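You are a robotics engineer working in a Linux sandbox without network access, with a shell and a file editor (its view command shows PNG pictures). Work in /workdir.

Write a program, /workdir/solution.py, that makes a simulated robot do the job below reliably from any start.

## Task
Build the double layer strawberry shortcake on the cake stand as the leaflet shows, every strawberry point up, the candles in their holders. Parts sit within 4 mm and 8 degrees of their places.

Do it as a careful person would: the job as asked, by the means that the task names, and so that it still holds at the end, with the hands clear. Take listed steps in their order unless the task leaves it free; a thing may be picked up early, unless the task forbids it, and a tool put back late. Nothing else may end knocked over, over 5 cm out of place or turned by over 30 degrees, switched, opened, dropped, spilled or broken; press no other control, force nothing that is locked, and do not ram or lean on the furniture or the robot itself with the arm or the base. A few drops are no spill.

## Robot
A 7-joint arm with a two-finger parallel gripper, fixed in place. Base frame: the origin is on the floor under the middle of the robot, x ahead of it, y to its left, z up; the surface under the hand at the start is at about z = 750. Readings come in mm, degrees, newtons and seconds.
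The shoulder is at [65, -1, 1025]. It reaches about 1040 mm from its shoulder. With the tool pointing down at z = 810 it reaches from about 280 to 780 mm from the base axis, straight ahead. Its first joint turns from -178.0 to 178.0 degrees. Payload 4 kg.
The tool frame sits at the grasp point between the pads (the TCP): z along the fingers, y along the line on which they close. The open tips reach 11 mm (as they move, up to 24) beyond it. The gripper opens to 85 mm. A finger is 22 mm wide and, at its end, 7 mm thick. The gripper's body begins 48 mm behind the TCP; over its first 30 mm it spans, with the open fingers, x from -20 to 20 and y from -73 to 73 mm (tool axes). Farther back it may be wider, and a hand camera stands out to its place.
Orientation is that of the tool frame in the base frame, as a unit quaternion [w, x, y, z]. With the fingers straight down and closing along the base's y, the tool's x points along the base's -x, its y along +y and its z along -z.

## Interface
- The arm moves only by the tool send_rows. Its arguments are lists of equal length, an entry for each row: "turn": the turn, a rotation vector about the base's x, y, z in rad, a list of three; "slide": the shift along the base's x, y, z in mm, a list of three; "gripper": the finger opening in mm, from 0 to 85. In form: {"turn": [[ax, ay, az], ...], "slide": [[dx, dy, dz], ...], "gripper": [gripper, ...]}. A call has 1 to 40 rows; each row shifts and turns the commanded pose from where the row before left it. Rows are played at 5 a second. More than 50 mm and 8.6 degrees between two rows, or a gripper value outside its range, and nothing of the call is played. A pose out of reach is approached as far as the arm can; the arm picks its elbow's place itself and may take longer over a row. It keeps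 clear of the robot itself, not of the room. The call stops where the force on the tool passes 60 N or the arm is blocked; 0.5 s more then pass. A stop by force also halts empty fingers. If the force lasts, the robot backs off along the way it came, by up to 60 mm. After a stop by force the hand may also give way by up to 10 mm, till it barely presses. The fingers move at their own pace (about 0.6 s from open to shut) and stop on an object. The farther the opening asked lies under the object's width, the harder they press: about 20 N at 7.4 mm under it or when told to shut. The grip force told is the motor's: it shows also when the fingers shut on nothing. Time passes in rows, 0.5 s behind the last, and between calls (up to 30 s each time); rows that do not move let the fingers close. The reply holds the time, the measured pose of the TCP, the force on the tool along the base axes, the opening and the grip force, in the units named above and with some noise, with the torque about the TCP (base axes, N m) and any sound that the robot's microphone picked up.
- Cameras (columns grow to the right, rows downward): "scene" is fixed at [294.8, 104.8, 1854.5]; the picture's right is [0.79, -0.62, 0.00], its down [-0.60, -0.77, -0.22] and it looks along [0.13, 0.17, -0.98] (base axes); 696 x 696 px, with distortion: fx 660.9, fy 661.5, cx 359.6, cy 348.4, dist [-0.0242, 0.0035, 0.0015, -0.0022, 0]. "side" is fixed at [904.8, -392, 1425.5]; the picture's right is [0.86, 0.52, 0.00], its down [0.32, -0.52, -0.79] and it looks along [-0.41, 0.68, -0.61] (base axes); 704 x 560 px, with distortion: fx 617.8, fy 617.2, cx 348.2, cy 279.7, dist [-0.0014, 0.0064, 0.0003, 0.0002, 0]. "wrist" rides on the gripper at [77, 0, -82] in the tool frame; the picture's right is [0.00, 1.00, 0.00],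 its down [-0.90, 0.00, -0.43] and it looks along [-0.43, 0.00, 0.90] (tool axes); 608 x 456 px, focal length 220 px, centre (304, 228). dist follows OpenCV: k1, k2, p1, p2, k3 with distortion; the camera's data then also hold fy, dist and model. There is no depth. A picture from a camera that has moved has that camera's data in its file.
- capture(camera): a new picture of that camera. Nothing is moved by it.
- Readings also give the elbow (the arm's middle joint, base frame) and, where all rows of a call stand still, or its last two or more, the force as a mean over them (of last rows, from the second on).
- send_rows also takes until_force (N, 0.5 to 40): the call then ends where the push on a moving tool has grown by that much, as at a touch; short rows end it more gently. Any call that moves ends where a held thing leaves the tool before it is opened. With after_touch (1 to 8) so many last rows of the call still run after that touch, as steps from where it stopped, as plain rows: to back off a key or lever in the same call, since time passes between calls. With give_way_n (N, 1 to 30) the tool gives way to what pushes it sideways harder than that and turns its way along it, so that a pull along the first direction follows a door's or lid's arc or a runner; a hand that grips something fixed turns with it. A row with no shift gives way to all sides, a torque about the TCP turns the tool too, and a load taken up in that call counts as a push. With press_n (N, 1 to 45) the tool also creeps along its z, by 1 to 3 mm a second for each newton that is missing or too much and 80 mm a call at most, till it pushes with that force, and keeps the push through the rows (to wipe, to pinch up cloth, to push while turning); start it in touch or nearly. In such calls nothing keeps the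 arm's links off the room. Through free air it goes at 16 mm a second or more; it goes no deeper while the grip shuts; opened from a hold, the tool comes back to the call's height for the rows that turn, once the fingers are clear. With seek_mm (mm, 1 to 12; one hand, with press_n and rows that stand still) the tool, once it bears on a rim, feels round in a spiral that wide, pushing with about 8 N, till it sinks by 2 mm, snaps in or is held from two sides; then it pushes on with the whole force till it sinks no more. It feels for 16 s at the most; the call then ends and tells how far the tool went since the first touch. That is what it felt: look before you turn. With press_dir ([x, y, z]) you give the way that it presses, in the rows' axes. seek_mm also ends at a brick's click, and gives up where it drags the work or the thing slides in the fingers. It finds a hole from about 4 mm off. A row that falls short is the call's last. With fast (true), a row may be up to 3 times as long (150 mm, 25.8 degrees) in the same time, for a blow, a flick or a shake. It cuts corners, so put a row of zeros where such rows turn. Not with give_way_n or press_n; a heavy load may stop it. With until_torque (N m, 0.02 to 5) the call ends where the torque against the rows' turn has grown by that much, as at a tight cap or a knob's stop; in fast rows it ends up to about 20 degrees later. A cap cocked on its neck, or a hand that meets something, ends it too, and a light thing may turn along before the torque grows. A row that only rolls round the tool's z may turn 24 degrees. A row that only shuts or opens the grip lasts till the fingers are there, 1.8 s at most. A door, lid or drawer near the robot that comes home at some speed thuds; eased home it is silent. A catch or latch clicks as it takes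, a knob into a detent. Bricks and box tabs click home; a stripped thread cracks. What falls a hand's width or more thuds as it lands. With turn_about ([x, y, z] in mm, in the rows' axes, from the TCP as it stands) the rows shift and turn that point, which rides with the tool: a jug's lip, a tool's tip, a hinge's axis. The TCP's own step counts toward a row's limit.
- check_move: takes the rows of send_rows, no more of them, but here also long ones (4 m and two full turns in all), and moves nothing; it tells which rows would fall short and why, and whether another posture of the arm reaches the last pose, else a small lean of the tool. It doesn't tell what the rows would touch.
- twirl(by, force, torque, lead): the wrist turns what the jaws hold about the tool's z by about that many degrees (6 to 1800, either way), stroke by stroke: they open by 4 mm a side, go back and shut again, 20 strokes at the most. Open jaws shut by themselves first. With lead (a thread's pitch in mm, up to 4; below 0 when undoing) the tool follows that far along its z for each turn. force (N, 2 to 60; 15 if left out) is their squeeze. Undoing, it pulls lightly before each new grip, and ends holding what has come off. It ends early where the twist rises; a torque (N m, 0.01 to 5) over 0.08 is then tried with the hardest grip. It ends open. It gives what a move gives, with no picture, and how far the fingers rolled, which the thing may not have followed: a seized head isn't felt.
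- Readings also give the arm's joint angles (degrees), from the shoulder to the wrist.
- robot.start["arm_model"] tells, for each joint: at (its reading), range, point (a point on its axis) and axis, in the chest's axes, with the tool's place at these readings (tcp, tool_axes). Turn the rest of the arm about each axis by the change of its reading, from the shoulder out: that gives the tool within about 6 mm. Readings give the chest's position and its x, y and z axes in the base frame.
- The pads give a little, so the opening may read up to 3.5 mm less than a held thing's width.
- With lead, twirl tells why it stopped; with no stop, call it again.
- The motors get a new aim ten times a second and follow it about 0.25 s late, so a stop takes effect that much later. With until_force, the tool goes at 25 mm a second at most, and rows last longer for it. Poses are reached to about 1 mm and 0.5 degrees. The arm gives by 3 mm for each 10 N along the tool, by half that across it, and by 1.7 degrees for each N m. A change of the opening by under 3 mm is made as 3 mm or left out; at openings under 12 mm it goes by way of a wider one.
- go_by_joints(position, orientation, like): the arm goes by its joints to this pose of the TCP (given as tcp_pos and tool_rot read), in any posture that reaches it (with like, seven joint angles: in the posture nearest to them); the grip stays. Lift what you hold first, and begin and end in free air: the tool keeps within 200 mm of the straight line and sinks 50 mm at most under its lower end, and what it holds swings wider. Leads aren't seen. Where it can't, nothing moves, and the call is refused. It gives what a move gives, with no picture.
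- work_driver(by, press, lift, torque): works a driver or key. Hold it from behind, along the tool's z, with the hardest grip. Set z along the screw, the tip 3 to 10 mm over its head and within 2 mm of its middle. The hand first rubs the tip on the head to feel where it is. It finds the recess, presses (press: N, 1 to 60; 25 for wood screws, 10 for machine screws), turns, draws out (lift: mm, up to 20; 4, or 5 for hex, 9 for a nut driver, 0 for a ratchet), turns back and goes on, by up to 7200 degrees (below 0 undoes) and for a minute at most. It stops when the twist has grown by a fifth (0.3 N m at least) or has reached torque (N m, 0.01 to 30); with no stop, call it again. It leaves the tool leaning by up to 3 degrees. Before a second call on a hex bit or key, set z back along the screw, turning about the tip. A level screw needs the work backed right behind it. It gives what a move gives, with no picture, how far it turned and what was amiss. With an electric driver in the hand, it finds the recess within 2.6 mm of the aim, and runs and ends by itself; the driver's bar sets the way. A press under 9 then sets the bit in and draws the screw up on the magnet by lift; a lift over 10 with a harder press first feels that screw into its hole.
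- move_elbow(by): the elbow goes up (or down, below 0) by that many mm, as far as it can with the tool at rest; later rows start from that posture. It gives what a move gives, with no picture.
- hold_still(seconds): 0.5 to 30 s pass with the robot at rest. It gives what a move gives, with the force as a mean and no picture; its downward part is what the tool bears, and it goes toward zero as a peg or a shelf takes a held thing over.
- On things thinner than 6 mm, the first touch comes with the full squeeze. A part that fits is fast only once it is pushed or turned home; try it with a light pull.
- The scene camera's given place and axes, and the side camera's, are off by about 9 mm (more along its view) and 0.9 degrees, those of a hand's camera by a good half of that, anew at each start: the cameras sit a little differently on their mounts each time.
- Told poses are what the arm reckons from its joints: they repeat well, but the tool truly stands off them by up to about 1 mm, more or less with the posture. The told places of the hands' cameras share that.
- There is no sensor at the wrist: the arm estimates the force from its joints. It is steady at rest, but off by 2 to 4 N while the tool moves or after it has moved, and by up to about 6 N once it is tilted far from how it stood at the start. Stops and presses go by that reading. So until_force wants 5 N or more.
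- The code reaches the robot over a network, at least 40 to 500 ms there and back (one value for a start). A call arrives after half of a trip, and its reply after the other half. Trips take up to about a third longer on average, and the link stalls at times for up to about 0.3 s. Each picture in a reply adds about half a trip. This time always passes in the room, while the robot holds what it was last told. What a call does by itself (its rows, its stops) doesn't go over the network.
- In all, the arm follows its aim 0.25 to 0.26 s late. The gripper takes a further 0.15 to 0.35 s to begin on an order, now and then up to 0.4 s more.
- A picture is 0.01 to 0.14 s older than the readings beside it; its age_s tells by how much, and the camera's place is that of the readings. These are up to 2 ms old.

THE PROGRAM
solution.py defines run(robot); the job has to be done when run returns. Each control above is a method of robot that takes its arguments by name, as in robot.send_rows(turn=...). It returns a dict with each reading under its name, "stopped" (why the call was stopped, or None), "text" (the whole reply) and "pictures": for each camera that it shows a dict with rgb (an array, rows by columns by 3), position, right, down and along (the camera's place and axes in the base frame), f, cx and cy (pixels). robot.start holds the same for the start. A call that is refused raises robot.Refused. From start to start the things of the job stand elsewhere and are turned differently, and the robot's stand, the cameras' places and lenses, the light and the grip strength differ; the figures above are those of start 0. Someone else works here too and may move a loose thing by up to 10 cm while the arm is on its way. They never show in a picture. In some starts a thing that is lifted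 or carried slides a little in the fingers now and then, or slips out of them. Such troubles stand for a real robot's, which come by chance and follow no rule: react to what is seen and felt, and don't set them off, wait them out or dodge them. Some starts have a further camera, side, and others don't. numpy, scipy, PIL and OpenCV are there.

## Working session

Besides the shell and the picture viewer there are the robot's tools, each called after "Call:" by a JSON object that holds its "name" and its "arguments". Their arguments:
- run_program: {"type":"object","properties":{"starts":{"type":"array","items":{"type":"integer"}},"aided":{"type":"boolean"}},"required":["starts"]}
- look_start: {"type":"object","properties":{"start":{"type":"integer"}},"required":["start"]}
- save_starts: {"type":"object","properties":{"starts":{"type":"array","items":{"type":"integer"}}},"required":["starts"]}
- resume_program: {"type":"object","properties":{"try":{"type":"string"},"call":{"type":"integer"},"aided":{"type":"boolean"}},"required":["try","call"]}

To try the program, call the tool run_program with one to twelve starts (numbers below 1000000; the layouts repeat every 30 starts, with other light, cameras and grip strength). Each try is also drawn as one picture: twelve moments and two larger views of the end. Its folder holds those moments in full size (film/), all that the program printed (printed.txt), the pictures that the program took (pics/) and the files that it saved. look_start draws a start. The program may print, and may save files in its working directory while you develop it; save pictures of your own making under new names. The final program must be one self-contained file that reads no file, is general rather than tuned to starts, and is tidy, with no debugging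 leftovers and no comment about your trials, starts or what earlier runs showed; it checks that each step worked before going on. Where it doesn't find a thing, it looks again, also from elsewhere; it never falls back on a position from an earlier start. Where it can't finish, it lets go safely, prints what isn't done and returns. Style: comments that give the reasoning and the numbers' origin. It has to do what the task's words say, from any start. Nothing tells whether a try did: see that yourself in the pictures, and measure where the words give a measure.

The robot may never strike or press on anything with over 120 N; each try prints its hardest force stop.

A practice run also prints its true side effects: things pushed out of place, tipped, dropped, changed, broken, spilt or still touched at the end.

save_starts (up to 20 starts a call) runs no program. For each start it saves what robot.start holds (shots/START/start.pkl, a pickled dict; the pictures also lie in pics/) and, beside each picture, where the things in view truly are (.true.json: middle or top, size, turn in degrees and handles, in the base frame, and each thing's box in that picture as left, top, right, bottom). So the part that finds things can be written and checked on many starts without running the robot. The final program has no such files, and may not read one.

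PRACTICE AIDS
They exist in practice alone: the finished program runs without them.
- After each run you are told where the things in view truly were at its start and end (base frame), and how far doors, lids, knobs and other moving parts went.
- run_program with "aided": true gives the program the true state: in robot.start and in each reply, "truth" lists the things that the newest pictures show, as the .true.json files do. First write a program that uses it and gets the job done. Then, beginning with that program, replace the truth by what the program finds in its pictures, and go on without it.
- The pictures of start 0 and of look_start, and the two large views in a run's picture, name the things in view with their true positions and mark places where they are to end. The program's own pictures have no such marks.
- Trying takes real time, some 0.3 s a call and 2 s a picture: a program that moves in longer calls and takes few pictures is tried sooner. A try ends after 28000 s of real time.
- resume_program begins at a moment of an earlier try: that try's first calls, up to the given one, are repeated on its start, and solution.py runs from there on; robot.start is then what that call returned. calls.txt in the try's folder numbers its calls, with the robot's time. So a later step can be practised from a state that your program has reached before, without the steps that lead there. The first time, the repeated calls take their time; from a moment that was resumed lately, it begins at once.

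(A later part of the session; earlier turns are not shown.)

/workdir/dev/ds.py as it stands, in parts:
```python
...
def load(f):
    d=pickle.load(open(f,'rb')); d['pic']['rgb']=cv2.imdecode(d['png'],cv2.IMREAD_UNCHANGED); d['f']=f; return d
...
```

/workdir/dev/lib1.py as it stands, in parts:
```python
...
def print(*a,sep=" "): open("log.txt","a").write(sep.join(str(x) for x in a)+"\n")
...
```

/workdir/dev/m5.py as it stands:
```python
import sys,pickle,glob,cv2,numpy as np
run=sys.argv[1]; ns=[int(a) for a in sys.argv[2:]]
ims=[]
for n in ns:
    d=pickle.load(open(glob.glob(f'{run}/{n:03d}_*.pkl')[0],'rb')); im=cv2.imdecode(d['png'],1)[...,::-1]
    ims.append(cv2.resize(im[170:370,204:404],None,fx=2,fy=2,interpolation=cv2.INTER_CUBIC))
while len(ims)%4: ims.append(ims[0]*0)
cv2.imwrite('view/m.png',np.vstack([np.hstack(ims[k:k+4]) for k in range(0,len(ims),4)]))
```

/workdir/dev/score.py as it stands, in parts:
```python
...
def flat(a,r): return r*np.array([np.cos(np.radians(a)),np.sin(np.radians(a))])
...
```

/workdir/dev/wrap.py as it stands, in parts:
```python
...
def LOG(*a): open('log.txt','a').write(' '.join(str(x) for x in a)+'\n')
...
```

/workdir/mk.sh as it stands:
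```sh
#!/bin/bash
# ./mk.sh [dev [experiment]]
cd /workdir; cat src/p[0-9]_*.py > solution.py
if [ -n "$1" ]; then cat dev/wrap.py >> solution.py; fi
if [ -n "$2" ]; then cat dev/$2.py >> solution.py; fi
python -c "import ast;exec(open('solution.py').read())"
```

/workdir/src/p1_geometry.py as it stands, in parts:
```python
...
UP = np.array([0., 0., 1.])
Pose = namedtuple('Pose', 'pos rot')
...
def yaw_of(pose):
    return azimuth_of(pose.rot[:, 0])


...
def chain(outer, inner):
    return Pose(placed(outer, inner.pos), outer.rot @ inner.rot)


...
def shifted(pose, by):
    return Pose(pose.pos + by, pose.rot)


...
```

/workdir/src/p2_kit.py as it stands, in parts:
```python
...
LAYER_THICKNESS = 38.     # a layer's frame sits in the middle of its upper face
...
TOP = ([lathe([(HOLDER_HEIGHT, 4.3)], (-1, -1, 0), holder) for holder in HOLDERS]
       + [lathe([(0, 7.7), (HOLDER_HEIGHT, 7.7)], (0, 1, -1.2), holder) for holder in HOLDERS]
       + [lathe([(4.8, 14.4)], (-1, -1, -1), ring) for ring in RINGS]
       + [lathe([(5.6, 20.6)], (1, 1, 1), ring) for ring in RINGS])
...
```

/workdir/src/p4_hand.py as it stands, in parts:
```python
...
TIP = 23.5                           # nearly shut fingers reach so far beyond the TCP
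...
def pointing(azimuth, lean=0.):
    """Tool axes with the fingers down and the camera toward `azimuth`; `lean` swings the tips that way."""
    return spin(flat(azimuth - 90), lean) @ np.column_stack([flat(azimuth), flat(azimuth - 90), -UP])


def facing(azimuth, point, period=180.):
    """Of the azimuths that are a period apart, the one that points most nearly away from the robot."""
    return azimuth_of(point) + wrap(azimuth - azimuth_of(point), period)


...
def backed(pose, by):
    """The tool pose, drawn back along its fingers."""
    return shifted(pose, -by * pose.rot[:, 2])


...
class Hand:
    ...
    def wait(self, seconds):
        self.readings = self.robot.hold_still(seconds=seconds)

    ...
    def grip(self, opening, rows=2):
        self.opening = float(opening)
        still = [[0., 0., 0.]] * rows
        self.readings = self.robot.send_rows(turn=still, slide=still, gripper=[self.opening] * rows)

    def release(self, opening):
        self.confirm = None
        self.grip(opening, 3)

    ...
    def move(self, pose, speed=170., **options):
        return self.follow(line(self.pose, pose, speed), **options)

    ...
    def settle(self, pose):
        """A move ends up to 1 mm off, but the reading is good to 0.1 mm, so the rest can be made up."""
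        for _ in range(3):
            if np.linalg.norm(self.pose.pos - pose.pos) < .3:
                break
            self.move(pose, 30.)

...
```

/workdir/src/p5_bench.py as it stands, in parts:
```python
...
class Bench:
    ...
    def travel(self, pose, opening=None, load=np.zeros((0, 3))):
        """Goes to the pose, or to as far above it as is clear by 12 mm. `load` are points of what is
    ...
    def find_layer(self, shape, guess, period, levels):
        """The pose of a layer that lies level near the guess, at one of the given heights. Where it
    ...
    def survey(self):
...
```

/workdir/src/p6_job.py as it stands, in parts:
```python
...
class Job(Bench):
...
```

```bash
cd /workdir && for s in 1 5 8 11; do echo == $s; grep -E "HANG|Error|Trouble|STOP e" runs/057_start$s/log.txt | cut -c1-150; done
```

```text
== 1
HANG 0 50 pinched t0.0 w13.2/5.3 [-1.   1.5 -0.2] tilt 0 vs 0 yaw -35.0 size [195.0, 195.0, 53.0]
HANG 0 50 rolled t3.6 w12.7/3.6 [-1.6  1.2 -0.9] tilt 17 vs 18 yaw -36.0 size [195.0, 195.0, 53.0]
HANG 0 50 rolled t8.4 w13.2/5.1 [-2.6  2.1 -3.7] tilt 46 vs 50 yaw -35.0 size [195.0, 195.0, 53.0]
HANG 0 50 moved t10.1 w12.7/4.2 [-3.1  1.8 -4. ] tilt 46 vs 50 yaw -35.0 size [195.0, 195.0, 53.0]
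HANG 0 50 moved t13.5 w12.7/4.6 [-3.2  1.  -4.2] tilt 44 vs 50 yaw -36.0 size [195.0, 195.0, 53.0]
  STOP exp2 stopped in row 3: the held thing left the tool; the commande [735.4, 229.6, 926.5] 11.5 0.0
HANG dropped 17.299999999999997
HANG 0 50 open t21.0 w25.7/0.0 [-37.  -43.1 -57.4] tilt 0 vs 50 yaw -8.0 size [195.0, 195.0, 53.0]
HANG 1 58 pinched t0.0 w13.2/5.9 [-0.7  1.   0.3] tilt 1 vs 0 yaw -8.0 size [195.0, 195.0, 53.0]
HANG 1 58 rolled t3.5 w12.7/5.1 [-0.3  0.9 -1.6] tilt 21 vs 20 yaw -4.0 size [195.0, 195.0, 53.0]
HANG 1 58 rolled t8.3 w12.7/4.7 [-3.6  0.4  1.7] tilt 49 vs 58 yaw -2.0 size [195.0, 195.0, 53.0]
HANG 1 58 moved t9.9 w13.2/5.3 [-3.9  0.8  0.3] tilt 50 vs 58 yaw -5.0 size [195.0, 195.0, 53.0]
HANG 1 58 moved t13.3 w13.2/5.6 [-4.2  1.  -0.1] tilt 51 vs 58 yaw -5.0 size [195.0, 195.0, 53.0]
HANG 1 58 moved t16.6 w13.2/5.4 [-3.4  0.6 -0.6] tilt 51 vs 58 yaw -5.0 size [195.0, 195.0, 53.0]
HANG 1 58 moved t20.0 w13.2/5.6 [-3.4  0.5 -0.2] tilt 52 vs 58 yaw -5.0 size [195.0, 195.0, 53.0]
  STOP exp2 stopped in row 4: the held thing left the tool; the commande [672.4, 208.8, 877.7] 12.5 3.0
HANG 1 58 down t30.8 w13.2/5.8 [-0.3  1.6 -2.5] tilt 0 vs 0 yaw -14.0 size [195.0, 195.0, 53.0]
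HANG 1 58 open t35.1 w25.9/0.1 [-0.5  1.7 -2.5] tilt 0 vs 0 yaw -14.0 size [195.0, 195.0, 53.0]
HANG 2 43 pinched t0.0 w12.7/6.3 [-0.6  0.2 -0.1] tilt 0 vs 0 yaw -14.0 size [195.0, 195.0, 53.0]
HANG 2 43 rolled t3.6 w12.7/5.2 [-0.4  1.2 -0.9] tilt 16 vs 15 yaw -15.0 size [195.0, 195.0, 53.0]
HANG 2 43 rolled t8.3 w12.5/4.8 [-2.3  3.7 -3. ] tilt 38 vs 42 yaw -16.0 size [195.0, 195.0, 53.0]
HANG 2 43 moved t10.0 w12.5/4.3 [-1.3  2.5 -5.8] tilt 42 vs 43 yaw -15.0 size [195.0, 195.0, 53.0]
HANG 2 43 moved t13.4 w12.5/4.8 [-1.   2.2 -5.5] tilt 42 vs 43 yaw -15.0 size [195.0, 195.0, 53.0]
HANG 2 43 moved t16.7 w12.5/4.6 [-1.3  1.8 -5.2] tilt 42 vs 43 yaw -16.0 size [195.0, 195.0, 53.0]
HANG 2 43 moved t20.1 w12.5/4.5 [-0.4  2.  -5.7] tilt 42 vs 43 yaw -15.0 size [195.0, 195.0, 53.0]
  STOP exp2 stopped in row 12: the held thing left the tool; the command [695.4, 197.6, 867.9] 12.7 4.9
  STOP exp2 stopped in row 11: the held thing left the tool; the command [719.3, 174.9, 863.5] 12.5 4.6
HANG 2 43 down t31.9 w12.7/5.8 [-0.7  3.8 -3.2] tilt 0 vs 0 yaw -21.0 size [195.0, 195.0, 53.0]
HANG 2 43 open t36.2 w25.7/0.0 [-1.   3.9 -3.3] tilt 0 vs 0 yaw -22.0 size [195.0, 195.0, 53.0]
== 5
HANG 0 50 pinched t0.0 w13.2/4.8 [-1.5  1.   0.5] tilt 0 vs 0 yaw -35.0 size [195.0, 195.0, 53.0]
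HANG 0 50 rolled t3.7 w12.9/4.6 [-0.9  1.  -1.1] tilt 17 vs 17 yaw -36.0 size [195.0, 195.0, 53.0]
HANG 0 50 rolled t8.7 w12.9/4.9 [-1.8  2.3 -3.2] tilt 49 vs 50 yaw -34.0 size [195.0, 195.0, 53.0]
HANG 0 50 moved t10.7 w12.9/3.9 [-1.8  2.5 -3.7] tilt 48 vs 50 yaw -35.0 size [195.0, 195.0, 53.0]
HANG 0 50 moved t14.4 w12.9/4.8 [-1.7  2.4 -2.6] tilt 48 vs 50 yaw -34.0 size [195.0, 195.0, 53.0]
HANG 0 50 moved t18.0 w12.9/4.3 [-2.2  1.8 -2.9] tilt 48 vs 50 yaw -35.0 size [195.0, 195.0, 53.0]
HANG 0 50 moved t21.8 w12.9/4.7 [-1.7  1.1 -2.9] tilt 48 vs 50 yaw -35.0 size [195.0, 195.0, 53.0]
HANG 0 50 down t30.9 w12.9/5.4 [-1.   2.7 -5.6] tilt 0 vs 0 yaw -41.0 size [195.0, 195.0, 53.0]
HANG 0 50 open t35.6 w25.5/0.1 [-1.1  2.7 -5.7] tilt 0 vs 0 yaw -41.0 size [195.0, 195.0, 53.0]
HANG 1 58 pinched t0.0 w13.2/5.3 [-1.7  0.5  0.1] tilt 0 vs 0 yaw -41.0 size [195.0, 195.0, 53.0]
HANG 1 58 rolled t3.8 w12.9/4.5 [-1.3  1.9 -1.8] tilt 20 vs 20 yaw -44.0 size [195.0, 195.0, 53.0]
HANG 1 58 rolled t8.8 w13.2/5.3 [-4.   0.9 -1. ] tilt 52 vs 58 yaw -38.0 size [195.0, 195.0, 53.0]
HANG 1 58 moved t10.5 w13.2/5.7 [-4.1  1.4 -1. ] tilt 51 vs 58 yaw -39.0 size [195.0, 195.0, 53.0]
HANG 1 58 moved t14.1 w13.2/4.8 [-3.9  1.  -0.4] tilt 50 vs 58 yaw -39.0 size [195.0, 195.0, 53.0]
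HANG 1 58 moved t17.8 w13.2/5.4 [-4.  -0.2 -0.6] tilt 50 vs 58 yaw -39.0 size [195.0, 195.0, 53.0]
HANG 1 58 moved t21.5 w13.2/4.9 [-4.   0.2 -0.6] tilt 50 vs 58 yaw -39.0 size [195.0, 195.0, 53.0]
  STOP exp2 stopped in row 25: the held thing left the tool; the command [761.6, 183.7, 866.7] 10.8 0.1
HANG 1 58 down t32.4 w11.1/1.0 [-3.   0.3 -8.2] tilt 1 vs 0 yaw -46.0 size [195.0, 195.0, 53.0]
HANG 1 58 open t37.4 w26.1/0.1 [-2.8  0.6 -6. ] tilt 0 vs 0 yaw -46.0 size [195.0, 195.0, 53.0]
HANG 2 43 pinched t0.0 w13.2/5.3 [-1.5  0.8 -0.3] tilt 0 vs 0 yaw -46.0 size [195.0, 195.0, 53.0]
HANG 2 43 rolled t3.7 w12.9/4.6 [-1.3  0.4 -0. ] tilt 14 vs 15 yaw -49.0 size [195.0, 195.0, 53.0]
HANG 2 43 rolled t8.7 w12.3/4.7 [-0.9  1.8 -4.6] tilt 43 vs 43 yaw -48.0 size [195.0, 195.0, 53.0]
HANG 2 43 moved t10.6 w12.3/4.6 [-2.7  1.8 -4.5] tilt 43 vs 43 yaw -48.0 size [195.0, 195.0, 53.0]
HANG 2 43 moved t14.2 w12.3/4.6 [-1.7  0.9 -4.1] tilt 42 vs 43 yaw -48.0 size [195.0, 195.0, 53.0]
HANG 2 43 moved t17.9 w12.3/4.6 [-1.5  1.5 -4.2] tilt 43 vs 43 yaw -48.0 size [195.0, 195.0, 53.0]
HANG 2 43 moved t21.5 w12.3/4.8 [-1.3  1.  -4. ] tilt 43 vs 43 yaw -48.0 size [195.0, 195.0, 53.0]
HANG 2 43 down t30.5 w13.2/5.1 [-1.2  2.3 -5.4] tilt 0 vs 0 yaw -51.0 size [195.0, 195.0, 53.0]
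HANG 2 43 open t35.5 w25.5/0.1 [-1.5  2.6 -5.5] tilt 0 vs 0 yaw -52.0 size [195.0, 195.0, 53.0]
== 8
HANG 0 50 pinched t0.0 w13.2/5.2 [-2.1  0.5 -0.4] tilt 0 vs 0 yaw -35.0 size [195.0, 195.0, 53.0]
HANG 0 50 rolled t3.5 w12.7/4.3 [-2.   0.8 -0.8] tilt 16 vs 17 yaw -36.0 size [195.0, 195.0, 53.0]
HANG 0 50 rolled t8.3 w12.7/4.6 [-3.7  0.3 -3.6] tilt 45 vs 50 yaw -36.0 size [195.0, 195.0, 53.0]
HANG 0 50 moved t9.9 w12.7/5.2 [-3.4  0.3 -3. ] tilt 44 vs 50 yaw -35.0 size [195.0, 195.0, 53.0]
HANG 0 50 moved t13.3 w12.7/4.8 [-4.4 -1.5 -3.3] tilt 43 vs 50 yaw -36.0 size [195.0, 195.0, 53.0]
  STOP exp2 stopped in row 5: the held thing left the tool; the commande [729.1, 239.9, 925.9] 11.6 0.2
HANG dropped 17.900000000000006
HANG 0 50 open t21.6 w25.7/0.1 [-39.4 -10.1 -54.3] tilt 0 vs 50 yaw -19.0 size [195.0, 195.0, 53.0]
HANG 1 58 pinched t0.0 w12.7/5.7 [-1.2  0.7 -0.2] tilt 0 vs 0 yaw -19.0 size [195.0, 195.0, 53.0]
HANG 1 58 rolled t3.5 w12.7/4.5 [-1.2  1.4 -0.3] tilt 19 vs 20 yaw -20.0 size [195.0, 195.0, 53.0]
  STOP exp2 stopped in row 6: the held thing left the tool; the commande [717.1, 227.4, 879.5] 12.7 4.8
HANG 1 58 rolled t10.3 w12.7/4.9 [-3.   1.6 -1. ] tilt 53 vs 58 yaw -15.0 size [195.0, 195.0, 53.0]
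HANG 1 58 moved t11.9 w12.7/5.5 [-3.   1.1 -1.2] tilt 52 vs 58 yaw -15.0 size [195.0, 195.0, 53.0]
HANG 1 58 moved t15.3 w12.7/5.4 [-4.   1.5 -0.5] tilt 52 vs 58 yaw -15.0 size [195.0, 195.0, 53.0]
HANG 1 58 moved t18.7 w12.7/5.3 [-3.8  1.  -0.8] tilt 51 vs 58 yaw -16.0 size [195.0, 195.0, 53.0]
HANG 1 58 moved t22.0 w12.7/6.1 [-3.9  1.2 -0.5] tilt 51 vs 58 yaw -16.0 size [195.0, 195.0, 53.0]
  STOP exp2 stopped in row 11: the held thing left the tool; the command [708.3, 236.0, 881.5] 12.4 4.6
HANG 1 58 down t32.4 w12.7/5.7 [-1.5  1.7 -4.7] tilt 0 vs 0 yaw -24.0 size [195.0, 195.0, 53.0]
HANG 1 58 open t36.7 w25.7/0.1 [-1.7  1.6 -4.7] tilt 0 vs 0 yaw -24.0 size [195.0, 195.0, 53.0]
HANG 2 43 pinched t0.0 w12.7/5.8 [-2.   1.3 -0.3] tilt 0 vs 0 yaw -24.0 size [195.0, 195.0, 53.0]
HANG 2 43 rolled t3.6 w12.7/5.2 [-1.6  1.1 -0.1] tilt 14 vs 15 yaw -23.0 size [195.0, 195.0, 53.0]
  STOP exp2 stopped in row 4: the held thing left the tool; the commande [731.5, 214.5, 872.3] 12.7 4.5
HANG 2 43 rolled t10.6 w12.7/5.0 [-1.6  2.4 -2.9] tilt 42 vs 43 yaw -25.0 size [195.0, 195.0, 53.0]
HANG 2 43 moved t12.2 w12.4/4.8 [-1.4  2.6 -3.3] tilt 43 vs 43 yaw -25.0 size [195.0, 195.0, 53.0]
HANG 2 43 moved t15.6 w12.4/4.5 [-1.4  1.7 -3.1] tilt 43 vs 43 yaw -26.0 size [195.0, 195.0, 53.0]
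HANG 2 43 moved t19.0 w12.4/3.7 [-1.3  1.7 -3.4] tilt 42 vs 43 yaw -25.0 size [195.0, 195.0, 53.0]
HANG 2 43 moved t22.3 w12.4/4.4 [-1.4  2.2 -3.7] tilt 42 vs 43 yaw -26.0 size [195.0, 195.0, 53.0]
HANG 2 43 down t31.1 w12.7/4.9 [-1.2  1.8 -3.4] tilt 1 vs 1 yaw -29.0 size [195.0, 195.0, 53.0]
HANG 2 43 open t35.2 w25.7/0.1 [-1.4  1.7 -3.4] tilt 0 vs 1 yaw -30.0 size [195.0, 195.0, 53.0]
== 11
HANG 0 50 pinched t0.0 w12.3/7.1 [-1.7 -0.6 -0.5] tilt 0 vs 0 yaw -35.0 size [195.0, 195.0, 53.0]
  STOP exp2 stopped in row 2: the held thing left the tool; the commande [775.9, 156.2, 855.5] 13.2 3.4
HANG 0 50 rolled t6.2 w12.8/3.6 [-2.2 -0.9 -3.9] tilt 14 vs 17 yaw -36.0 size [195.0, 195.0, 53.0]
HANG dropped 11.599999999999994
HANG 0 50 open t15.8 w26.0/0.1 [-16.3  -1.7 -59. ] tilt 0 vs 50 yaw -39.0 size [195.0, 195.0, 53.0]
    raise Trouble('a sponge layer was not found lying level')
<run_path>.Trouble: a sponge layer was not found lying level
```

```bash
cd /workdir && grep -E "grip exp|HANG|STOP e" runs/057_start11/log.txt | cut -c1-110; for s in 1 5 8; do echo; grep -E "grip exp" runs/057_start$s/log.txt | awk '{printf "%s>%s ",$3,$5}'; done; echo; for s in 13 18 3 4; do echo; grep -E "grip exp" runs/056_start$s/log.txt | awk '{printf "%s>%s ",$3,$5}'; done; echo; tail -22 runs/057_start11/calls.txt | cut -c1-160; python dev/m5.py runs/057_start11 12 13 14 15
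```

```text
  grip exp2 11.8 -> 14.1/14.1 Fz 2.0
  grip exp2 -1 -> 12.8/8.0 Fz 1.9
  grip exp2 -1 -> 12.3/7.1 Fz 1.8
HANG 0 50 pinched t0.0 w12.3/7.1 [-1.7 -0.6 -0.5] tilt 0 vs 0 yaw -35.0 size [195.0, 195.0, 53.0]
  STOP exp2 stopped in row 2: the held thing left the tool; the commande [775.9, 156.2, 855.5] 13.2 3.4
  grip exp2 -1 -> 10.8/40.6 Fz 2.0
HANG 0 50 rolled t6.2 w12.8/3.6 [-2.2 -0.9 -3.9] tilt 14 vs 17 yaw -36.0 size [195.0, 195.0, 53.0]
HANG dropped 11.599999999999994
  grip exp2 26.0 -> 26.0/0.2 Fz 3.4
  grip exp2 -1 -> 26.0/0.1 Fz 3.4
HANG 0 50 open t15.8 w26.0/0.1 [-16.3  -1.7 -59. ] tilt 0 vs 50 yaw -39.0 size [195.0, 195.0, 53.0]

11.5>14.4/10.0 -1>13.7/6.0 -1>13.2/5.3 -1>11.5/0.1 26.0>25.7/0.1 -1>25.7/0.0 11.5>14.4/9.9 -1>13.7/7.0 -1>13.2/5.9 -1>12.5/3.8 26.0>25.9/0.1 -1>25.9/0.1 11.5>14.4/10.9 -1>13.2/7.2 -1>12.7/6.3 -1>12.5/3.8 -1>12.5/4.4 26.0>25.7/0.0 -1>25.7/0.0 
10.9>14.4/8.8 -1>13.2/6.1 -1>13.2/4.8 26.0>25.5/0.0 -1>25.5/0.1 10.9>14.4/8.5 -1>13.2/6.0 -1>13.2/5.3 -1>10.8/0.3 26.0>26.1/0.0 -1>26.1/0.1 10.9>14.4/8.7 -1>13.5/6.5 -1>13.2/5.3 26.0>25.5/0.1 -1>25.5/0.1 
11.8>14.3/10.4 -1>13.5/7.0 -1>13.2/5.2 -1>11.6/0.1 26.0>25.7/0.0 -1>25.7/0.1 11.8>14.3/10.8 -1>13.2/6.4 -1>12.7/5.7 -1>12.4/4.5 -1>12.4/4.2 26.0>25.7/0.1 -1>25.7/0.1 11.8>14.3/10.5 -1>13.2/6.8 -1>12.7/5.8 -1>12.4/4.0 26.0>25.7/0.0 -1>25.7/0.1 

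-1>0.0/28.5 11.8>14.4/13.1 -1>12.9/7.2 -1>12.9/5.6 26.0>26.2/0.1 -1>26.2/0.0 11.8>14.1/10.8 -1>12.9/6.5 -1>12.9/5.6 -1>12.9/5.5 26.0>25.5/0.1 -1>25.5/0.0 11.8>14.4/13.9 -1>12.9/7.3 -1>12.5/6.6 26.0>26.2/0.0 -1>26.2/0.1 11.8>14.4/13.3 -1>12.9/6.8 -1>12.5/6.6 -1>12.9/4.6 26.0>25.5/0.0 -1>25.5/0.1 
-1>0.0/18.3 10.9>14.5/13.2 -1>12.8/8.5 -1>12.5/8.3 26.0>26.5/0.0 -1>26.5/0.1 10.9>14.0/13.3 -1>12.5/8.3 -1>12.5/6.5 26.0>26.5/0.0 -1>26.5/0.0 10.9>13.5/9.9 -1>12.5/8.6 -1>12.5/6.4 26.0>26.5/0.0 -1>26.5/0.1 10.9>14.5/13.3 -1>12.5/8.2 -1>12.5/7.7 26.0>26.5/0.0 -1>26.5/0.0 
-1>0.0/21.0 10.9>14.5/14.7 -1>12.9/7.2 -1>12.9/6.5 26.0>25.5/0.1 -1>25.5/0.0 10.9>14.5/14.6 -1>12.9/7.5 -1>12.9/7.5 26.0>25.5/0.0 -1>25.5/0.1 10.9>14.5/14.5 -1>12.9/7.1 -1>12.9/6.5 26.0>25.5/0.1 -1>25.5/0.0 10.9>14.5/13.6 -1>12.9/6.6 -1>12.9/6.5 26.0>25.5/0.0 -1>25.5/0.2 
-1>0.0/28.5 11.8>14.4/14.1 -1>13.0/6.3 -1>13.0/6.5 26.0>25.6/0.2 -1>25.6/0.1 11.8>14.4/15.3 -1>13.0/5.5 -1>13.0/5.6 -1>11.2/0.1 26.0>26.3/0.0 -1>26.3/0.0 11.8>14.4/15.3 -1>13.0/6.1 -1>13.0/6.0 26.0>25.6/0.0 -1>25.6/0.0 11.8>14.8/15.4 -1>13.3/5.7 -1>13.3/5.5 -1>11.2/0.1 26.0>26.3/0.1 -1>26.3/0.1 
33 97.3 s send_rows
34 98.8 s send_rows
35 100.6 s hold_still
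36 102.0 s hold_still
37 102.3 s capture
38 103.4 s send_rows
39 104.8 s hold_still
40 108.2 s send_rows
41 108.6 s capture
42 113.6 s send_rows
43 115.5 s send_rows
44 117.8 s hold_still
45 118.1 s capture
46 120.4 s send_rows
47 124.7 s send_rows
48 125.0 s capture
49 127.2 s send_rows
50 127.6 s capture
51 130.7 s send_rows
52 131.0 s capture
53 134.0 s send_rows
54 134.3 s capture
```

View /workdir/view/m.png

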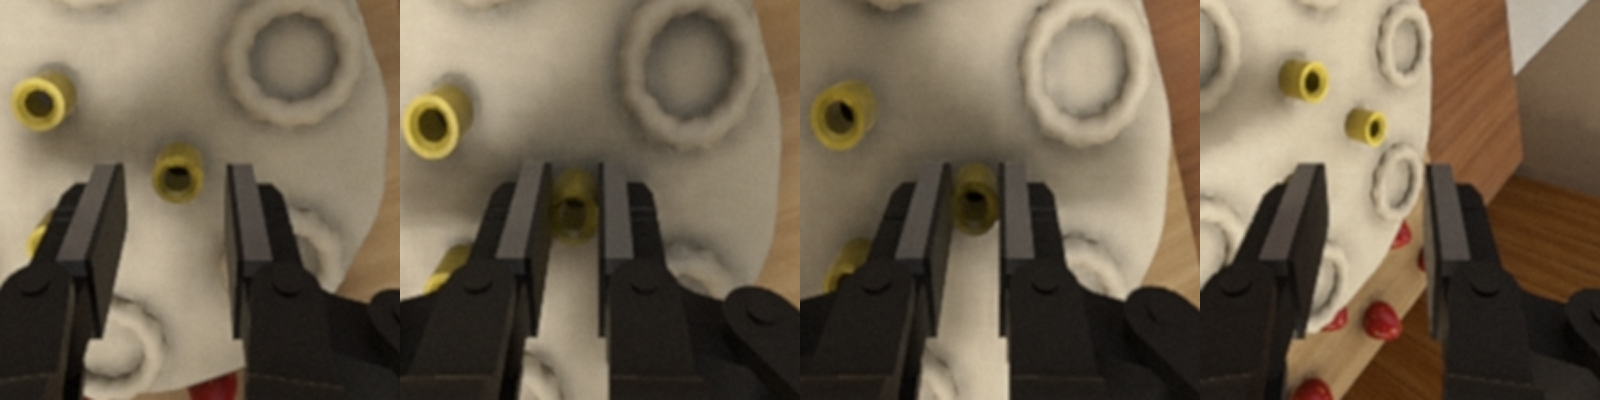

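```bash
cd /workdir && cat > dev/e7.py <<'E'
def experiment(robot):
    try: exp2(robot)
    except Exception: LOG(traceback.format_exc())
def exp2(robot):
    job=Job(robot); hand=job.hand; job.survey()
    job.top=job.find_layer(TOP,job.top,120,[job.tins[1][2]+LAYER_THICKNESS])
    azimuth=facing(yaw_of(job.top)+180,job.top.pos,120)-90; own=azimuth-yaw_of(job.top); rot=pointing(own+90,11)
    grasp=Pose(flat(own,26.5)+flat(own+90,2)+3.8*UP-TIP*rot[:,2],rot)
    job.travel(shifted(chain(job.top,grasp),25*UP),26.); start=job.top
    hand.move(chain(start,grasp),50.); hand.settle(chain(start,grasp))
    for orders in ((12.6,),(12.3,),(12.05,),(15.1,12.05),(12.05,),(14.9,11.8),(11.8,),(14.6,11.5),(11.8,),(11.5,)):
        o=[]
        for order in orders:
            hand.grip(order,1); o.append(f'{hand.width}/{hand.squeeze}')
        for k in range(14):
            hand.wait(.5); o.append(f'{hand.width}/{hand.squeeze}')
        LOG('PINCH',orders,' '.join(o))
        hand.release(22); hand.wait(2.)
    hand.move(backed(hand.pose,30),60.)
    job.find_layer(TOP,job.top,120,[job.tins[1][2]+LAYER_THICKNESS])
E
./mk.sh dev e7
```

```text
(no output)
```

Call:
{"name": "run_program", "arguments": {"starts": [11,17,5], "aided": true}}

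```text
start 11: the program ran to its end; ended at 368 s after 213 calls; force stops 0; side effects: cake upper broken; picture: runs/058_start11/film.png
truly, at the start (base frame, mm): cake stand middle [547.0, 365.0, 777.0], turned -45.0 degrees; bottom sponge layer middle [363.0, 584.0, 825.0], turned -35.0 degrees; top sponge layer middle [767.0, 181.0, 816.0], turned -35.0 degrees; hulled strawberry middle [298.0, 349.0, 777.0], turned -45.0 degrees; hulled strawberry middle [319.0, 421.0, 777.0], turned 2.0 degrees; hulled strawberry middle [244.0, 397.0, 777.0], turned 49.0 degrees; hulled strawberry middle [268.0, 471.0, 777.0], turned 96.0 degrees; hulled strawberry middle [197.0, 451.0, 777.0], turned 143.0 degrees; hulled strawberry middle [212.0, 518.0, 777.0], turned -170.0 degrees; hulled strawberry middle [148.0, 504.0, 777.0], turned -123.0 degrees; hulled strawberry middle [530.0, 114.0, 777.0], turned -76.0 degrees; hulled strawberry middle [600.0, 133.0, 777.0], turned -29.0 degrees; hulled strawberry middle [585.0, 67.0, 777.0], turned 18.0 degrees; hulled strawberry middle [650.0, 81.0, 777.0], turned 65.0 degrees; hulled strawberry middle [633.0, 14.0, 777.0], turned 112.0 degrees; hulled strawberry middle [705.0, 34.0, 777.0], turned 159.0 degrees
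truly, at the end (base frame, mm): cake stand middle [547.0, 365.0, 777.0], turned -45.0 degrees; bottom sponge layer middle [363.0, 584.0, 825.0], turned -35.0 degrees; top sponge layer middle [768.0, 181.0, 816.0], turned -36.0 degrees; hulled strawberry middle [298.0, 349.0, 777.0], turned -45.0 degrees; hulled strawberry middle [319.0, 421.0, 777.0], turned 2.0 degrees; hulled strawberry middle [244.0, 397.0, 777.0], turned 49.0 degrees; hulled strawberry middle [268.0, 471.0, 777.0], turned 96.0 degrees; hulled strawberry middle [197.0, 451.0, 777.0], turned 143.0 degrees; hulled strawberry middle [213.0, 518.0, 777.0], turned -170.0 degrees; hulled strawberry middle [148.0, 504.0, 777.0], turned -123.0 degrees; hulled strawberry middle [530.0, 114.0, 777.0], turned -76.0 degrees; hulled strawberry middle [600.0, 133.0, 777.0], turned -29.0 degrees; hulled strawberry middle [585.0, 67.0, 777.0], turned 18.0 degrees; hulled strawberry middle [650.0, 81.0, 777.0], turned 65.0 degrees; hulled strawberry middle [633.0, 14.0, 777.0], turned 112.0 degrees; hulled strawberry middle [705.0, 34.0, 777.0], turned 159.0 degrees

start 17: the program ran to its end; ended at 322 s after 211 calls; force stops 0; side effects: cake upper broken; picture: runs/058_start17/film.png
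truly, at the start (base frame, mm): cake stand middle [547.0, 365.0, 777.0], turned -45.0 degrees; bottom sponge layer middle [363.0, 584.0, 825.0], turned -35.0 degrees; top sponge layer middle [767.0, 181.0, 816.0], turned -35.0 degrees; hulled strawberry middle [298.0, 349.0, 777.0], turned -45.0 degrees; hulled strawberry middle [319.0, 421.0, 777.0], turned 2.0 degrees; hulled strawberry middle [244.0, 397.0, 777.0], turned 49.0 degrees; hulled strawberry middle [268.0, 471.0, 777.0], turned 96.0 degrees; hulled strawberry middle [197.0, 451.0, 777.0], turned 143.0 degrees; hulled strawberry middle [212.0, 518.0, 777.0], turned -170.0 degrees; hulled strawberry middle [148.0, 504.0, 777.0], turned -123.0 degrees; hulled strawberry middle [530.0, 114.0, 777.0], turned -76.0 degrees; hulled strawberry middle [600.0, 133.0, 777.0], turned -29.0 degrees; hulled strawberry middle [585.0, 67.0, 777.0], turned 18.0 degrees; hulled strawberry middle [650.0, 81.0, 777.0], turned 65.0 degrees; hulled strawberry middle [633.0, 14.0, 777.0], turned 112.0 degrees; hulled strawberry middle [705.0, 34.0, 777.0], turned 159.0 degrees
truly, at the end (base frame, mm): cake stand middle [547.0, 365.0, 777.0], turned -45.0 degrees; bottom sponge layer middle [363.0, 584.0, 825.0], turned -35.0 degrees; top sponge layer middle [766.0, 182.0, 816.0], turned -36.0 degrees; hulled strawberry middle [298.0, 349.0, 777.0], turned -45.0 degrees; hulled strawberry middle [319.0, 421.0, 777.0], turned 2.0 degrees; hulled strawberry middle [244.0, 397.0, 777.0], turned 49.0 degrees; hulled strawberry middle [267.0, 471.0, 777.0], turned 96.0 degrees; hulled strawberry middle [196.0, 451.0, 777.0], turned 143.0 degrees; hulled strawberry middle [212.0, 518.0, 777.0], turned -170.0 degrees; hulled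 strawberry middle [148.0, 504.0, 777.0], turned -123.0 degrees; hulled strawberry middle [530.0, 114.0, 777.0], turned -76.0 degrees; hulled strawberry middle [600.0, 133.0, 777.0], turned -29.0 degrees; hulled strawberry middle [585.0, 67.0, 777.0], turned 18.0 degrees; hulled strawberry middle [650.0, 81.0, 777.0], turned 65.0 degrees; hulled strawberry middle [633.0, 14.0, 777.0], turned 112.0 degrees; hulled strawberry middle [705.0, 34.0, 777.0], turned 159.0 degrees

start 5: the program ran to its end; ended at 316 s after 205 calls; force stops 0; side effects: none; picture: runs/058_start5/film.png
truly, at the start (base frame, mm): cake stand middle [539.0, 379.0, 777.0], turned -45.0 degrees; bottom sponge layer middle [355.0, 598.0, 825.0], turned -35.0 degrees; top sponge layer middle [758.0, 195.0, 816.0], turned -35.0 degrees; hulled strawberry middle [289.0, 363.0, 777.0], turned -45.0 degrees; hulled strawberry middle [311.0, 435.0, 777.0], turned 2.0 degrees; hulled strawberry middle [236.0, 411.0, 777.0], turned 49.0 degrees; hulled strawberry middle [259.0, 485.0, 777.0], turned 96.0 degrees; hulled strawberry middle [188.0, 465.0, 777.0], turned 143.0 degrees; hulled strawberry middle [204.0, 532.0, 777.0], turned -170.0 degrees; hulled strawberry middle [139.0, 518.0, 777.0], turned -123.0 degrees; hulled strawberry middle [521.0, 128.0, 777.0], turned -76.0 degrees; hulled strawberry middle [591.0, 147.0, 777.0], turned -29.0 degrees; hulled strawberry middle [576.0, 81.0, 777.0], turned 18.0 degrees; hulled strawberry middle [641.0, 95.0, 777.0], turned 65.0 degrees; hulled strawberry middle [625.0, 28.0, 777.0], turned 112.0 degrees; hulled strawberry middle [696.0, 48.0, 777.0], turned 159.0 degrees
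truly, at the end (base frame, mm): cake stand middle [539.0, 379.0, 777.0], turned -45.0 degrees; bottom sponge layer middle [355.0, 598.0, 825.0], turned -35.0 degrees; top sponge layer middle [758.0, 195.0, 816.0], turned -35.0 degrees; hulled strawberry middle [289.0, 363.0, 777.0], turned -45.0 degrees; hulled strawberry middle [311.0, 435.0, 777.0], turned 2.0 degrees; hulled strawberry middle [236.0, 411.0, 777.0], turned 49.0 degrees; hulled strawberry middle [259.0, 485.0, 777.0], turned 96.0 degrees; hulled strawberry middle [188.0, 465.0, 777.0], turned 143.0 degrees; hulled strawberry middle [204.0, 532.0, 777.0], turned -170.0 degrees; hulled strawberry middle [139.0, 518.0, 777.0], turned -123.0 degrees; hulled strawberry middle [521.0, 128.0, 777.0], turned -76.0 degrees; hulled strawberry middle [591.0, 147.0, 777.0], turned -29.0 degrees; hulled strawberry middle [576.0, 81.0, 777.0], turned 18.0 degrees; hulled strawberry middle [641.0, 95.0, 777.0], turned 65.0 degrees; hulled strawberry middle [625.0, 28.0, 777.0], turned 112.0 degrees; hulled strawberry middle [696.0, 48.0, 777.0], turned 159.0 degrees
```

```bash
cd /workdir && for s in 11 17 5; do echo == $s; grep -E "PINCH|Error|Trouble|STOP e" runs/058_start$s/log.txt | cut -c1-190; done
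```

```text
== 11
PINCH (12.6,) 14.3/10.6 13.6/6.8 13.2/5.0 12.8/4.4 12.8/4.1 12.8/4.0 12.8/4.1 12.8/4.3 12.8/3.1 12.8/4.1 12.8/4.0 12.8/4.0 12.8/4.1 12.8/4.4 12.8/3.7
PINCH (12.3,) 14.1/12.5 12.8/2.6 12.8/2.8 12.8/2.6 12.8/2.2 12.8/2.4 12.8/2.6 12.8/2.1 12.8/1.9 12.8/2.3 12.8/2.0 12.8/2.1 12.8/2.7 12.8/2.1 12.8/1.9
PINCH (12.05,) 12.8/4.4 12.8/3.2 12.3/3.3 12.3/3.1 12.3/2.8 12.3/2.5 12.3/2.2 12.3/2.3 12.3/2.5 12.3/1.9 12.3/2.2 12.3/2.5 12.3/2.2 12.3/2.4 12.3/2.6
  STOP exp2 stopped in row 1: the held thing left the tool; the commande [776.3, 155.6, 855.7] 21.6 0.0
PINCH (15.1, 12.05) 15.2/0.0 21.6/0.0 12.8/1.7 12.8/2.3 12.8/2.2 12.8/2.2 12.8/2.7 12.3/2.4 12.3/1.4 12.8/2.0 12.8/1.9 12.8/2.6 12.8/2.6 12.8/1.9 12.8/1.8 12.8/2.0
PINCH (12.05,) 12.8/5.1 12.3/3.4 12.3/2.3 12.3/2.9 12.3/2.4 12.3/2.0 12.3/2.6 12.3/2.6 12.3/2.2 12.3/1.9 12.3/2.4 12.3/2.2 12.3/1.2 12.3/2.5 12.3/2.4
PINCH (14.9, 11.8) 15.2/0.0 12.1/17.9 12.3/1.4 12.3/2.4 12.3/2.6 12.3/2.3 12.3/2.5 12.3/2.3 12.3/1.8 12.3/2.6 12.3/2.4 12.3/2.8 12.3/2.3 12.3/1.1 12.3/2.2 12.3/2.3
PINCH (11.8,) 12.8/5.1 12.3/3.5 12.1/1.9 12.1/2.2 12.1/2.4 12.1/2.5 12.1/2.0 12.1/2.6 12.1/1.7 12.1/2.3 12.1/2.1 12.1/2.6 12.1/1.6 12.1/2.0 12.1/1.5
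PINCH (14.6, 11.5) 14.7/0.0 12.3/6.3 12.1/3.9 12.1/3.0 11.7/3.4 11.7/2.6 11.7/3.1 11.7/2.9 11.7/2.1 11.7/2.1 11.7/2.3 11.7/2.6 11.7/3.0 11.7/2.5 11.7/2.5 11.7/2.6
PINCH (11.8,) 12.8/4.6 12.3/2.5 12.3/2.4 12.3/1.9 12.3/2.2 12.3/2.5 12.3/2.1 12.3/2.6 12.1/2.4 12.1/2.4 12.1/1.7 12.1/2.5 12.3/2.7 12.3/1.7 12.3/2.2
PINCH (11.5,) 12.8/6.4 12.3/4.3 12.1/2.7 12.1/3.2 12.1/2.8 12.1/2.7 12.1/2.8 12.1/3.5 12.1/2.5 12.1/2.3 12.1/2.5 12.1/2.3 12.1/2.5 12.1/2.8 12.1/2.2
    raise Trouble('a sponge layer was not found lying level')
<run_path>.Trouble: a sponge layer was not found lying level
== 17
PINCH (12.6,) 14.4/10.4 13.6/6.3 13.2/4.9 12.8/4.3 12.8/4.2 12.8/3.9 12.8/3.9 12.8/4.0 12.8/4.2 12.8/3.8 12.8/3.6 12.8/4.4 12.8/3.7 12.8/3.9 12.8/4.1
PINCH (12.3,) 14.0/12.3 13.2/8.9 13.2/3.3 13.2/2.8 13.2/3.6 13.2/2.8 13.2/3.8 13.2/2.9 13.2/3.1 13.2/2.9 13.2/2.8 13.2/3.4 13.2/3.1 13.2/3.8 13.2/3.1
PINCH (12.05,) 14.0/12.8 12.8/8.9 12.8/3.5 10.8/40.0 12.8/4.3 12.8/3.8 12.4/2.3 12.4/2.1 12.4/2.3 12.4/2.5 12.4/2.0 12.4/2.1 12.4/2.2 12.4/2.2 12.4/2.7
PINCH (15.1, 12.05) 15.6/0.1 12.8/9.2 11.2/39.3 12.8/2.9 12.4/2.5 12.4/2.5 12.4/2.3 12.4/2.4 12.4/2.1 12.4/2.0 12.4/2.9 12.4/2.2 12.4/2.2 12.4/2.2 12.4/2.5 12.4/2.0
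PINCH (12.05,) 12.4/4.9 12.8/1.5 12.8/2.1 12.8/1.7 12.8/2.6 12.8/2.6 12.8/2.2 12.8/2.2 12.8/2.2 12.8/2.5 12.8/2.2 12.8/2.5 12.8/2.3 12.8/2.4 12.8/1.7
PINCH (14.9, 11.8) 14.8/0.0 12.8/18.8 15.2/0.1 12.8/5.3 12.4/3.2 12.0/2.8 12.0/2.6 12.0/2.9 12.0/2.3 12.0/2.2 12.0/2.2 12.0/2.3 12.0/2.5 12.0/1.6 12.0/2.4 12.0/2.2
PINCH (11.8,) 12.4/5.1 11.2/39.8 12.8/3.8 12.4/2.9 12.4/2.2 12.4/2.4 12.4/2.8 12.4/2.0 12.4/1.9 12.4/2.1 12.4/2.2 12.4/2.5 12.4/2.5 12.4/2.7 12.4/2.4
PINCH (14.6, 11.5) 14.4/0.1 12.4/9.3 11.6/2.6 12.8/1.6 12.0/7.0 12.0/0.0 12.4/12.2 11.2/39.1 12.4/2.3 12.4/2.5 12.4/2.7 12.4/1.9 12.4/2.7 12.4/1.8 12.4/2.6 12.4/2.5
PINCH (11.8,) 12.4/4.7 12.0/2.8 12.0/1.9 12.0/2.5 12.0/2.1 12.0/2.6 12.0/1.8 12.0/2.0 12.0/2.6 12.0/2.5 12.0/2.5 12.0/2.6 12.0/2.2 12.0/1.8 12.0/2.4
PINCH (11.5,) 12.4/5.1 12.0/4.0 11.6/3.4 11.6/3.1 11.6/2.1 11.6/2.2 11.6/2.7 11.6/2.5 11.6/2.6 11.6/2.6 11.6/2.1 11.6/2.1 11.6/2.8 11.6/2.4 11.6/2.7
    raise Trouble('a sponge layer was not found lying level')
<run_path>.Trouble: a sponge layer was not found lying level
== 5
PINCH (12.6,) 14.7/4.7 14.4/4.1 14.1/3.0 14.1/2.9 13.5/2.1 13.5/2.3 13.5/2.5 13.5/2.9 13.5/2.6 13.5/2.4 13.5/2.5 13.5/1.9 13.5/2.4 13.5/2.0 13.5/2.6
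PINCH (12.3,) 14.7/6.0 14.1/4.7 13.5/4.1 13.5/3.4 13.2/2.8 13.2/3.0 13.2/3.2 13.2/2.6 13.2/2.7 13.2/2.2 13.2/3.6 13.2/2.9 13.2/2.7 13.2/2.8 13.2/2.4
PINCH (12.05,) 14.7/5.7 14.1/4.8 14.1/3.1 13.5/3.0 13.5/3.1 13.5/2.9 13.2/2.6 13.2/2.7 13.2/2.3 13.2/2.6 13.2/2.3 13.2/2.9 13.2/2.3 13.2/2.8 13.2/2.1
PINCH (15.1, 12.05) 15.3/0.1 14.4/6.0 14.1/4.2 13.5/3.5 13.5/2.3 13.2/3.3 13.2/2.4 13.2/2.8 13.2/2.5 13.2/3.2 13.2/3.1 13.2/2.5 13.2/2.5 13.2/2.5 13.2/3.1 13.2/2.9
PINCH (12.05,) 14.7/6.7 14.1/5.1 13.5/4.3 13.5/3.4 13.2/3.0 13.2/2.9 13.2/2.9 13.2/3.0 13.2/2.8 13.2/2.8 13.2/3.4 13.2/3.1 13.2/2.5 13.2/2.4 13.2/2.7
PINCH (14.9, 11.8) 15.3/0.0 14.4/7.4 13.5/5.8 13.2/5.3 13.2/5.3 12.9/4.4 12.9/4.1 12.9/3.7 12.9/3.3 12.9/4.1 12.9/3.5 12.9/3.3 12.9/3.8 12.9/3.8 12.9/4.3 12.9/3.8
PINCH (11.8,) 14.7/6.1 14.1/4.9 13.5/4.3 13.5/3.5 13.2/3.2 13.2/2.8 13.2/3.1 13.2/3.0 13.2/3.0 13.2/2.9 13.2/2.7 13.2/2.8 13.2/3.2 13.2/3.0 13.2/2.3
PINCH (14.6, 11.5) 15.3/1.4 14.4/7.6 13.5/5.7 13.2/5.3 13.2/4.6 12.9/4.5 12.9/3.6 12.9/4.1 12.9/4.3 12.9/4.0 12.9/3.7 12.9/4.2 12.9/3.9 12.9/3.7 12.9/3.9 12.9/3.5
PINCH (11.8,) 14.7/6.0 14.1/5.5 13.5/4.0 13.5/3.5 13.2/3.4 13.2/2.8 13.2/2.4 13.2/3.1 13.2/3.6 13.2/2.9 13.2/2.7 13.2/3.1 13.2/2.8 13.2/2.1 13.2/3.3
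PINCH (11.5,) 14.4/7.2 13.5/5.8 13.2/4.7 13.2/4.3 12.9/4.7 12.9/4.4 12.9/4.4 12.9/4.2 12.9/4.0 12.9/3.9 12.9/3.9 12.9/3.5 12.9/3.6 12.9/3.9 12.9/3.6
```

```bash
cd /workdir && python - <<'E'
import glob,re,collections,numpy as np
for f in sorted(glob.glob('runs/0[2-5]*/log.txt')+glob.glob('runs/0[2-5]*/printed.txt')):
    s=open(f).read()
    sp=[(float(w),float(g)) for w,g in re.findall(r'(\d+\.\d)/(\d+\.\d)',s) if float(g)>35.5]
    if sp: print(f[5:],sp[:8])
print()
for s in (1,2,3,4,5,7,8,10,13,17,18):
    L=open(f'runs/054_start{s}/log.txt').read()
    print(s,re.findall(r'strength (\S+)',L),'pinch',' '.join(f'{a}>{b}' for a,b in re.findall(r'grip pinch_holder (\S+) -> (\S+)',L)[:4]),'| peak',' '.join(f'{b}' for a,b in re.findall(r'grip draw_bottom (\S+) -> (\S+)',L)[:3]),'| candle',' '.join(b for a,b in re.findall(r'grip take_candle (\S+) -> (\S+)',L)))
E
```

```text
023_start13/log.txt [(17.9, 40.0)]
030_start11/log.txt [(12.1, 41.8), (11.7, 41.6), (10.3, 41.4)]
031_start11/log.txt [(10.8, 40.8), (10.8, 41.2), (7.7, 41.7)]
032_start11/log.txt [(9.2, 42.0)]
033_start11/log.txt [(8.8, 41.9)]
034_start11/log.txt [(11.7, 41.1), (9.9, 41.5), (8.4, 41.8)]
054_start13/log.txt [(7.6, 40.4), (7.6, 40.3), (7.6, 41.2), (7.6, 41.0), (7.6, 40.5), (7.6, 41.1)]
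054_start17/log.txt [(7.6, 40.0), (7.6, 40.0), (7.6, 39.4), (7.6, 39.6), (7.6, 39.5), (7.6, 39.8)]
054_start4/log.txt [(7.6, 35.6)]
054_start7/log.txt [(7.5, 38.1), (7.5, 38.0), (7.5, 38.3), (7.5, 37.7), (7.5, 37.7), (7.5, 37.4)]
054_start8/log.txt [(8.1, 39.2), (8.1, 40.0), (8.1, 39.9), (8.1, 40.0), (8.1, 39.7), (8.1, 40.0)]
057_start11/log.txt [(10.8, 40.6)]
058_start17/log.txt [(10.8, 40.0), (10.8, 40.0), (11.2, 39.3), (11.2, 39.3), (11.2, 39.8), (11.2, 39.8), (11.2, 39.1), (11.2, 39.1)]

1 ['28.4'] pinch 11.8>14.4/9.0 -1>13.7/4.8 -1>13.2/4.5 26.0>26.4/0.1 | peak 25.7/1.6 23.5/3.1 21.1/6.4 | candle 7.7/34.1 7.9/34.5 7.9/34.6
2 ['24.5'] pinch 11.2>14.4/17.4 -1>12.7/6.9 -1>12.7/7.0 | peak 25.6/2.2 22.8/4.1 20.7/6.5 | candle 8.0/30.3 8.0/30.3 8.0/30.0
3 ['18.9'] pinch 10.4>14.5/16.0 -1>12.4/9.2 -1>12.4/8.6 | peak 25.5/1.2 22.8/3.5 20.7/8.2 | candle 7.6/26.0 8.1/26.0 7.6/25.8
4 ['25.6'] pinch 11.4>14.4/13.6 -1>13.0/9.4 -1>12.2/16.0 | peak 25.6/2.8 22.3/4.9 20.9/9.9 | candle 7.6/35.2 7.6/34.8 7.9/34.7
5 ['17.3'] pinch 10.4>14.7/10.4 -1>13.2/6.6 -1>12.9/6.4 | peak 25.5/1.4 23.7/4.4 21.6/6.1 | candle 8.1/23.0 8.1/23.1 8.1/22.9
7 ['30.3'] pinch 11.8>14.4/15.5 -1>12.9/5.3 -1>12.9/5.3 | peak 25.5/2.5 20.4/5.2 20.4/7.9 | candle 7.5/38.1 7.5/38.3 7.5/37.7
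8 ['32.1'] pinch 11.8>14.9/13.9 -1>12.7/7.6 -1>12.7/6.7 | peak 25.7/2.4 22.7/4.5 20.8/8.0 | candle 8.1/39.2 8.1/39.9 8.1/39.7
10 ['18.3'] pinch 10.4>14.1/14.6 -1>12.5/10.6 -1>12.2/6.6 | peak 25.6/2.0 22.7/4.3 20.8/8.5 | candle 7.7/26.2 7.7/25.8 7.7/26.4
13 ['33.6'] pinch 11.8>14.4/13.5 -1>12.9/7.3 -1>12.9/6.5 | peak 25.5/2.1 22.8/4.7 20.9/7.9 | candle 7.6/40.4 7.6/41.2 7.6/40.5
17 ['32.6'] pinch 11.8>14.0/14.2 -1>12.4/6.1 -1>12.4/6.5 | peak 25.6/2.5 20.0/30.1 20.0/7.1 | candle 7.6/40.0 7.6/39.4 7.6/39.5
18 ['17.4'] pinch 10.4>12.8/10.8 -1>12.5/7.9 -1>12.5/8.5 | peak 25.5/2.0 23.2/4.3 20.8/8.8 | candle 7.5/23.1 8.0/22.7 8.0/22.6
```

```bash
cd /workdir && grep -hE "/4[01]\.[0-9]" runs/030_start11/log.txt runs/031_start11/log.txt runs/033_start11/log.txt runs/034_start11/log.txt | cut -c1-260; echo; head -12 runs/031_start11/log.txt | cut -c1-200; python - <<'E'
import pickle
d=pickle.load(open('/workdir/shots/'+sorted(__import__('os').listdir('/workdir/shots'))[0]+'/start.pkl','rb')); print([k for k in d]); print(d['text'][:600])
E
```

```text
13.9 2.5:12.1/41.8 3.9:14.7/1.5 5.2:14.7/1.4 6.6:14.7/1.5 7.9:14.7/1.3 9.3:14.7/1.2
13.4 2.2:11.7/41.6 3.6:13.6/3.1 4.9:13.2/1.8 6.3:13.2/2.3 7.6:13.2/1.5 9.0:13.6/1.9
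12.6 2.5:10.3/41.4 3.9:13.2/0.8 5.3:13.2/1.4 6.6:13.2/0.4 8.0:13.2/0.1 9.3:13.2/0.2
still 12.0 12.6 1.4:14.3/14.0 3.6:10.8/40.8 4.5:13.2/2.6! 5.7:13.2/1.9
still 12.0 11.0 2.7:12.1/1.3! 4.5:10.8/41.2 6.3:11.2/3.1 7.5:11.2/2.1
still 12.0 8.9 2.6:15.2/2.2! 4.6:7.7/41.7 6.3:9.7/6.3 7.6:8.8/4.1
26.0>9.4>9.9 26.0>9.9>9.9 | 1.4:10.3/17.6 15.2/2.6 10.8/0.0 10.8/8.2 8.8/41.9 10.3/1.0 10.8/1.6
11.8 1.6:14.1/10.0 11.7/41.1 13.2/2.4 13.2/2.5 13.2/2.9 13.2/2.4 13.2/1.6
9.2 2.2:9.9/41.5 10.8/3.4 10.8/2.8 10.3/1.7 10.3/2.5 10.3/2.5 10.3/2.5
7.2 2.3:8.4/41.8 9.2/0.2 8.8/4.9 10.3/0.9 9.2/0.1 9.2/0.1 9.2/0.1

shut 0.0/33.4
socket 18.0/15.4
still 13.7 16.3 1.4:18.0/5.6 2.7:18.0/5.9 3.9:18.0/5.4
still 12.7 17.3 1.4:18.0/1.3 2.7:18.0/0.8 3.9:18.0/0.8
still 12.1 17.9 1.5:18.0/0.3 2.7:18.0/0.1 4.0:18.0/0.4
still 12.0 18.0 1.4:18.0/0.1 2.7:18.0/1.2 3.9:18.0/0.1
still 14.2 15.8 1.6:18.0/12.0 2.9:18.0/11.4 4.1:18.0/11.6
still 14.5 15.5 1.4:18.0/12.1 2.7:18.0/12.6 3.9:18.0/12.1
still 13.6 16.4 1.5:18.0/16.1 2.7:18.0/8.8 4.0:18.0/8.8
still 14.0 16.0 1.7:18.0/11.0 2.9:18.0/12.4 4.1:18.0/10.9
still 13.5 16.5 1.4:18.0/5.1 2.7:18.0/5.1 3.9:18.0/5.0
still 14.5 15.5 1.7:18.0/11.9 2.9:18.0/11.7 4.1:18.0/11.9
['stopped', 'text', 'time', 'tcp_pos', 'tool_rot', 'force', 'torque', 'width', 'grip_force', 'joint angles', 'elbow', 'chest position', 'chest axes', 'pictures', 'arm_model']
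time: 0.0
tcp_pos: [130.0, 441.0, 1044.7]
tool_rot: [0.0, 0.001, 1.0, 0.0]
force: [0.0, 0.0, 0.0]
torque: [0.0, 0.0, 0.0]
width: 85.1
grip_force: 0.1
joint angles: [77.7, 19.5, -4.4, 82.9, 1.5, 77.6, 97.8]
elbow: [95.1, 136.0, 1422.0]
chest position: [0.1, 0.0, 1024.7]
chest axes: [[1.0, 0.0, 0.0], [0.0, 1.0, 0.0], [0.0, 0.0, 1.0]]
```

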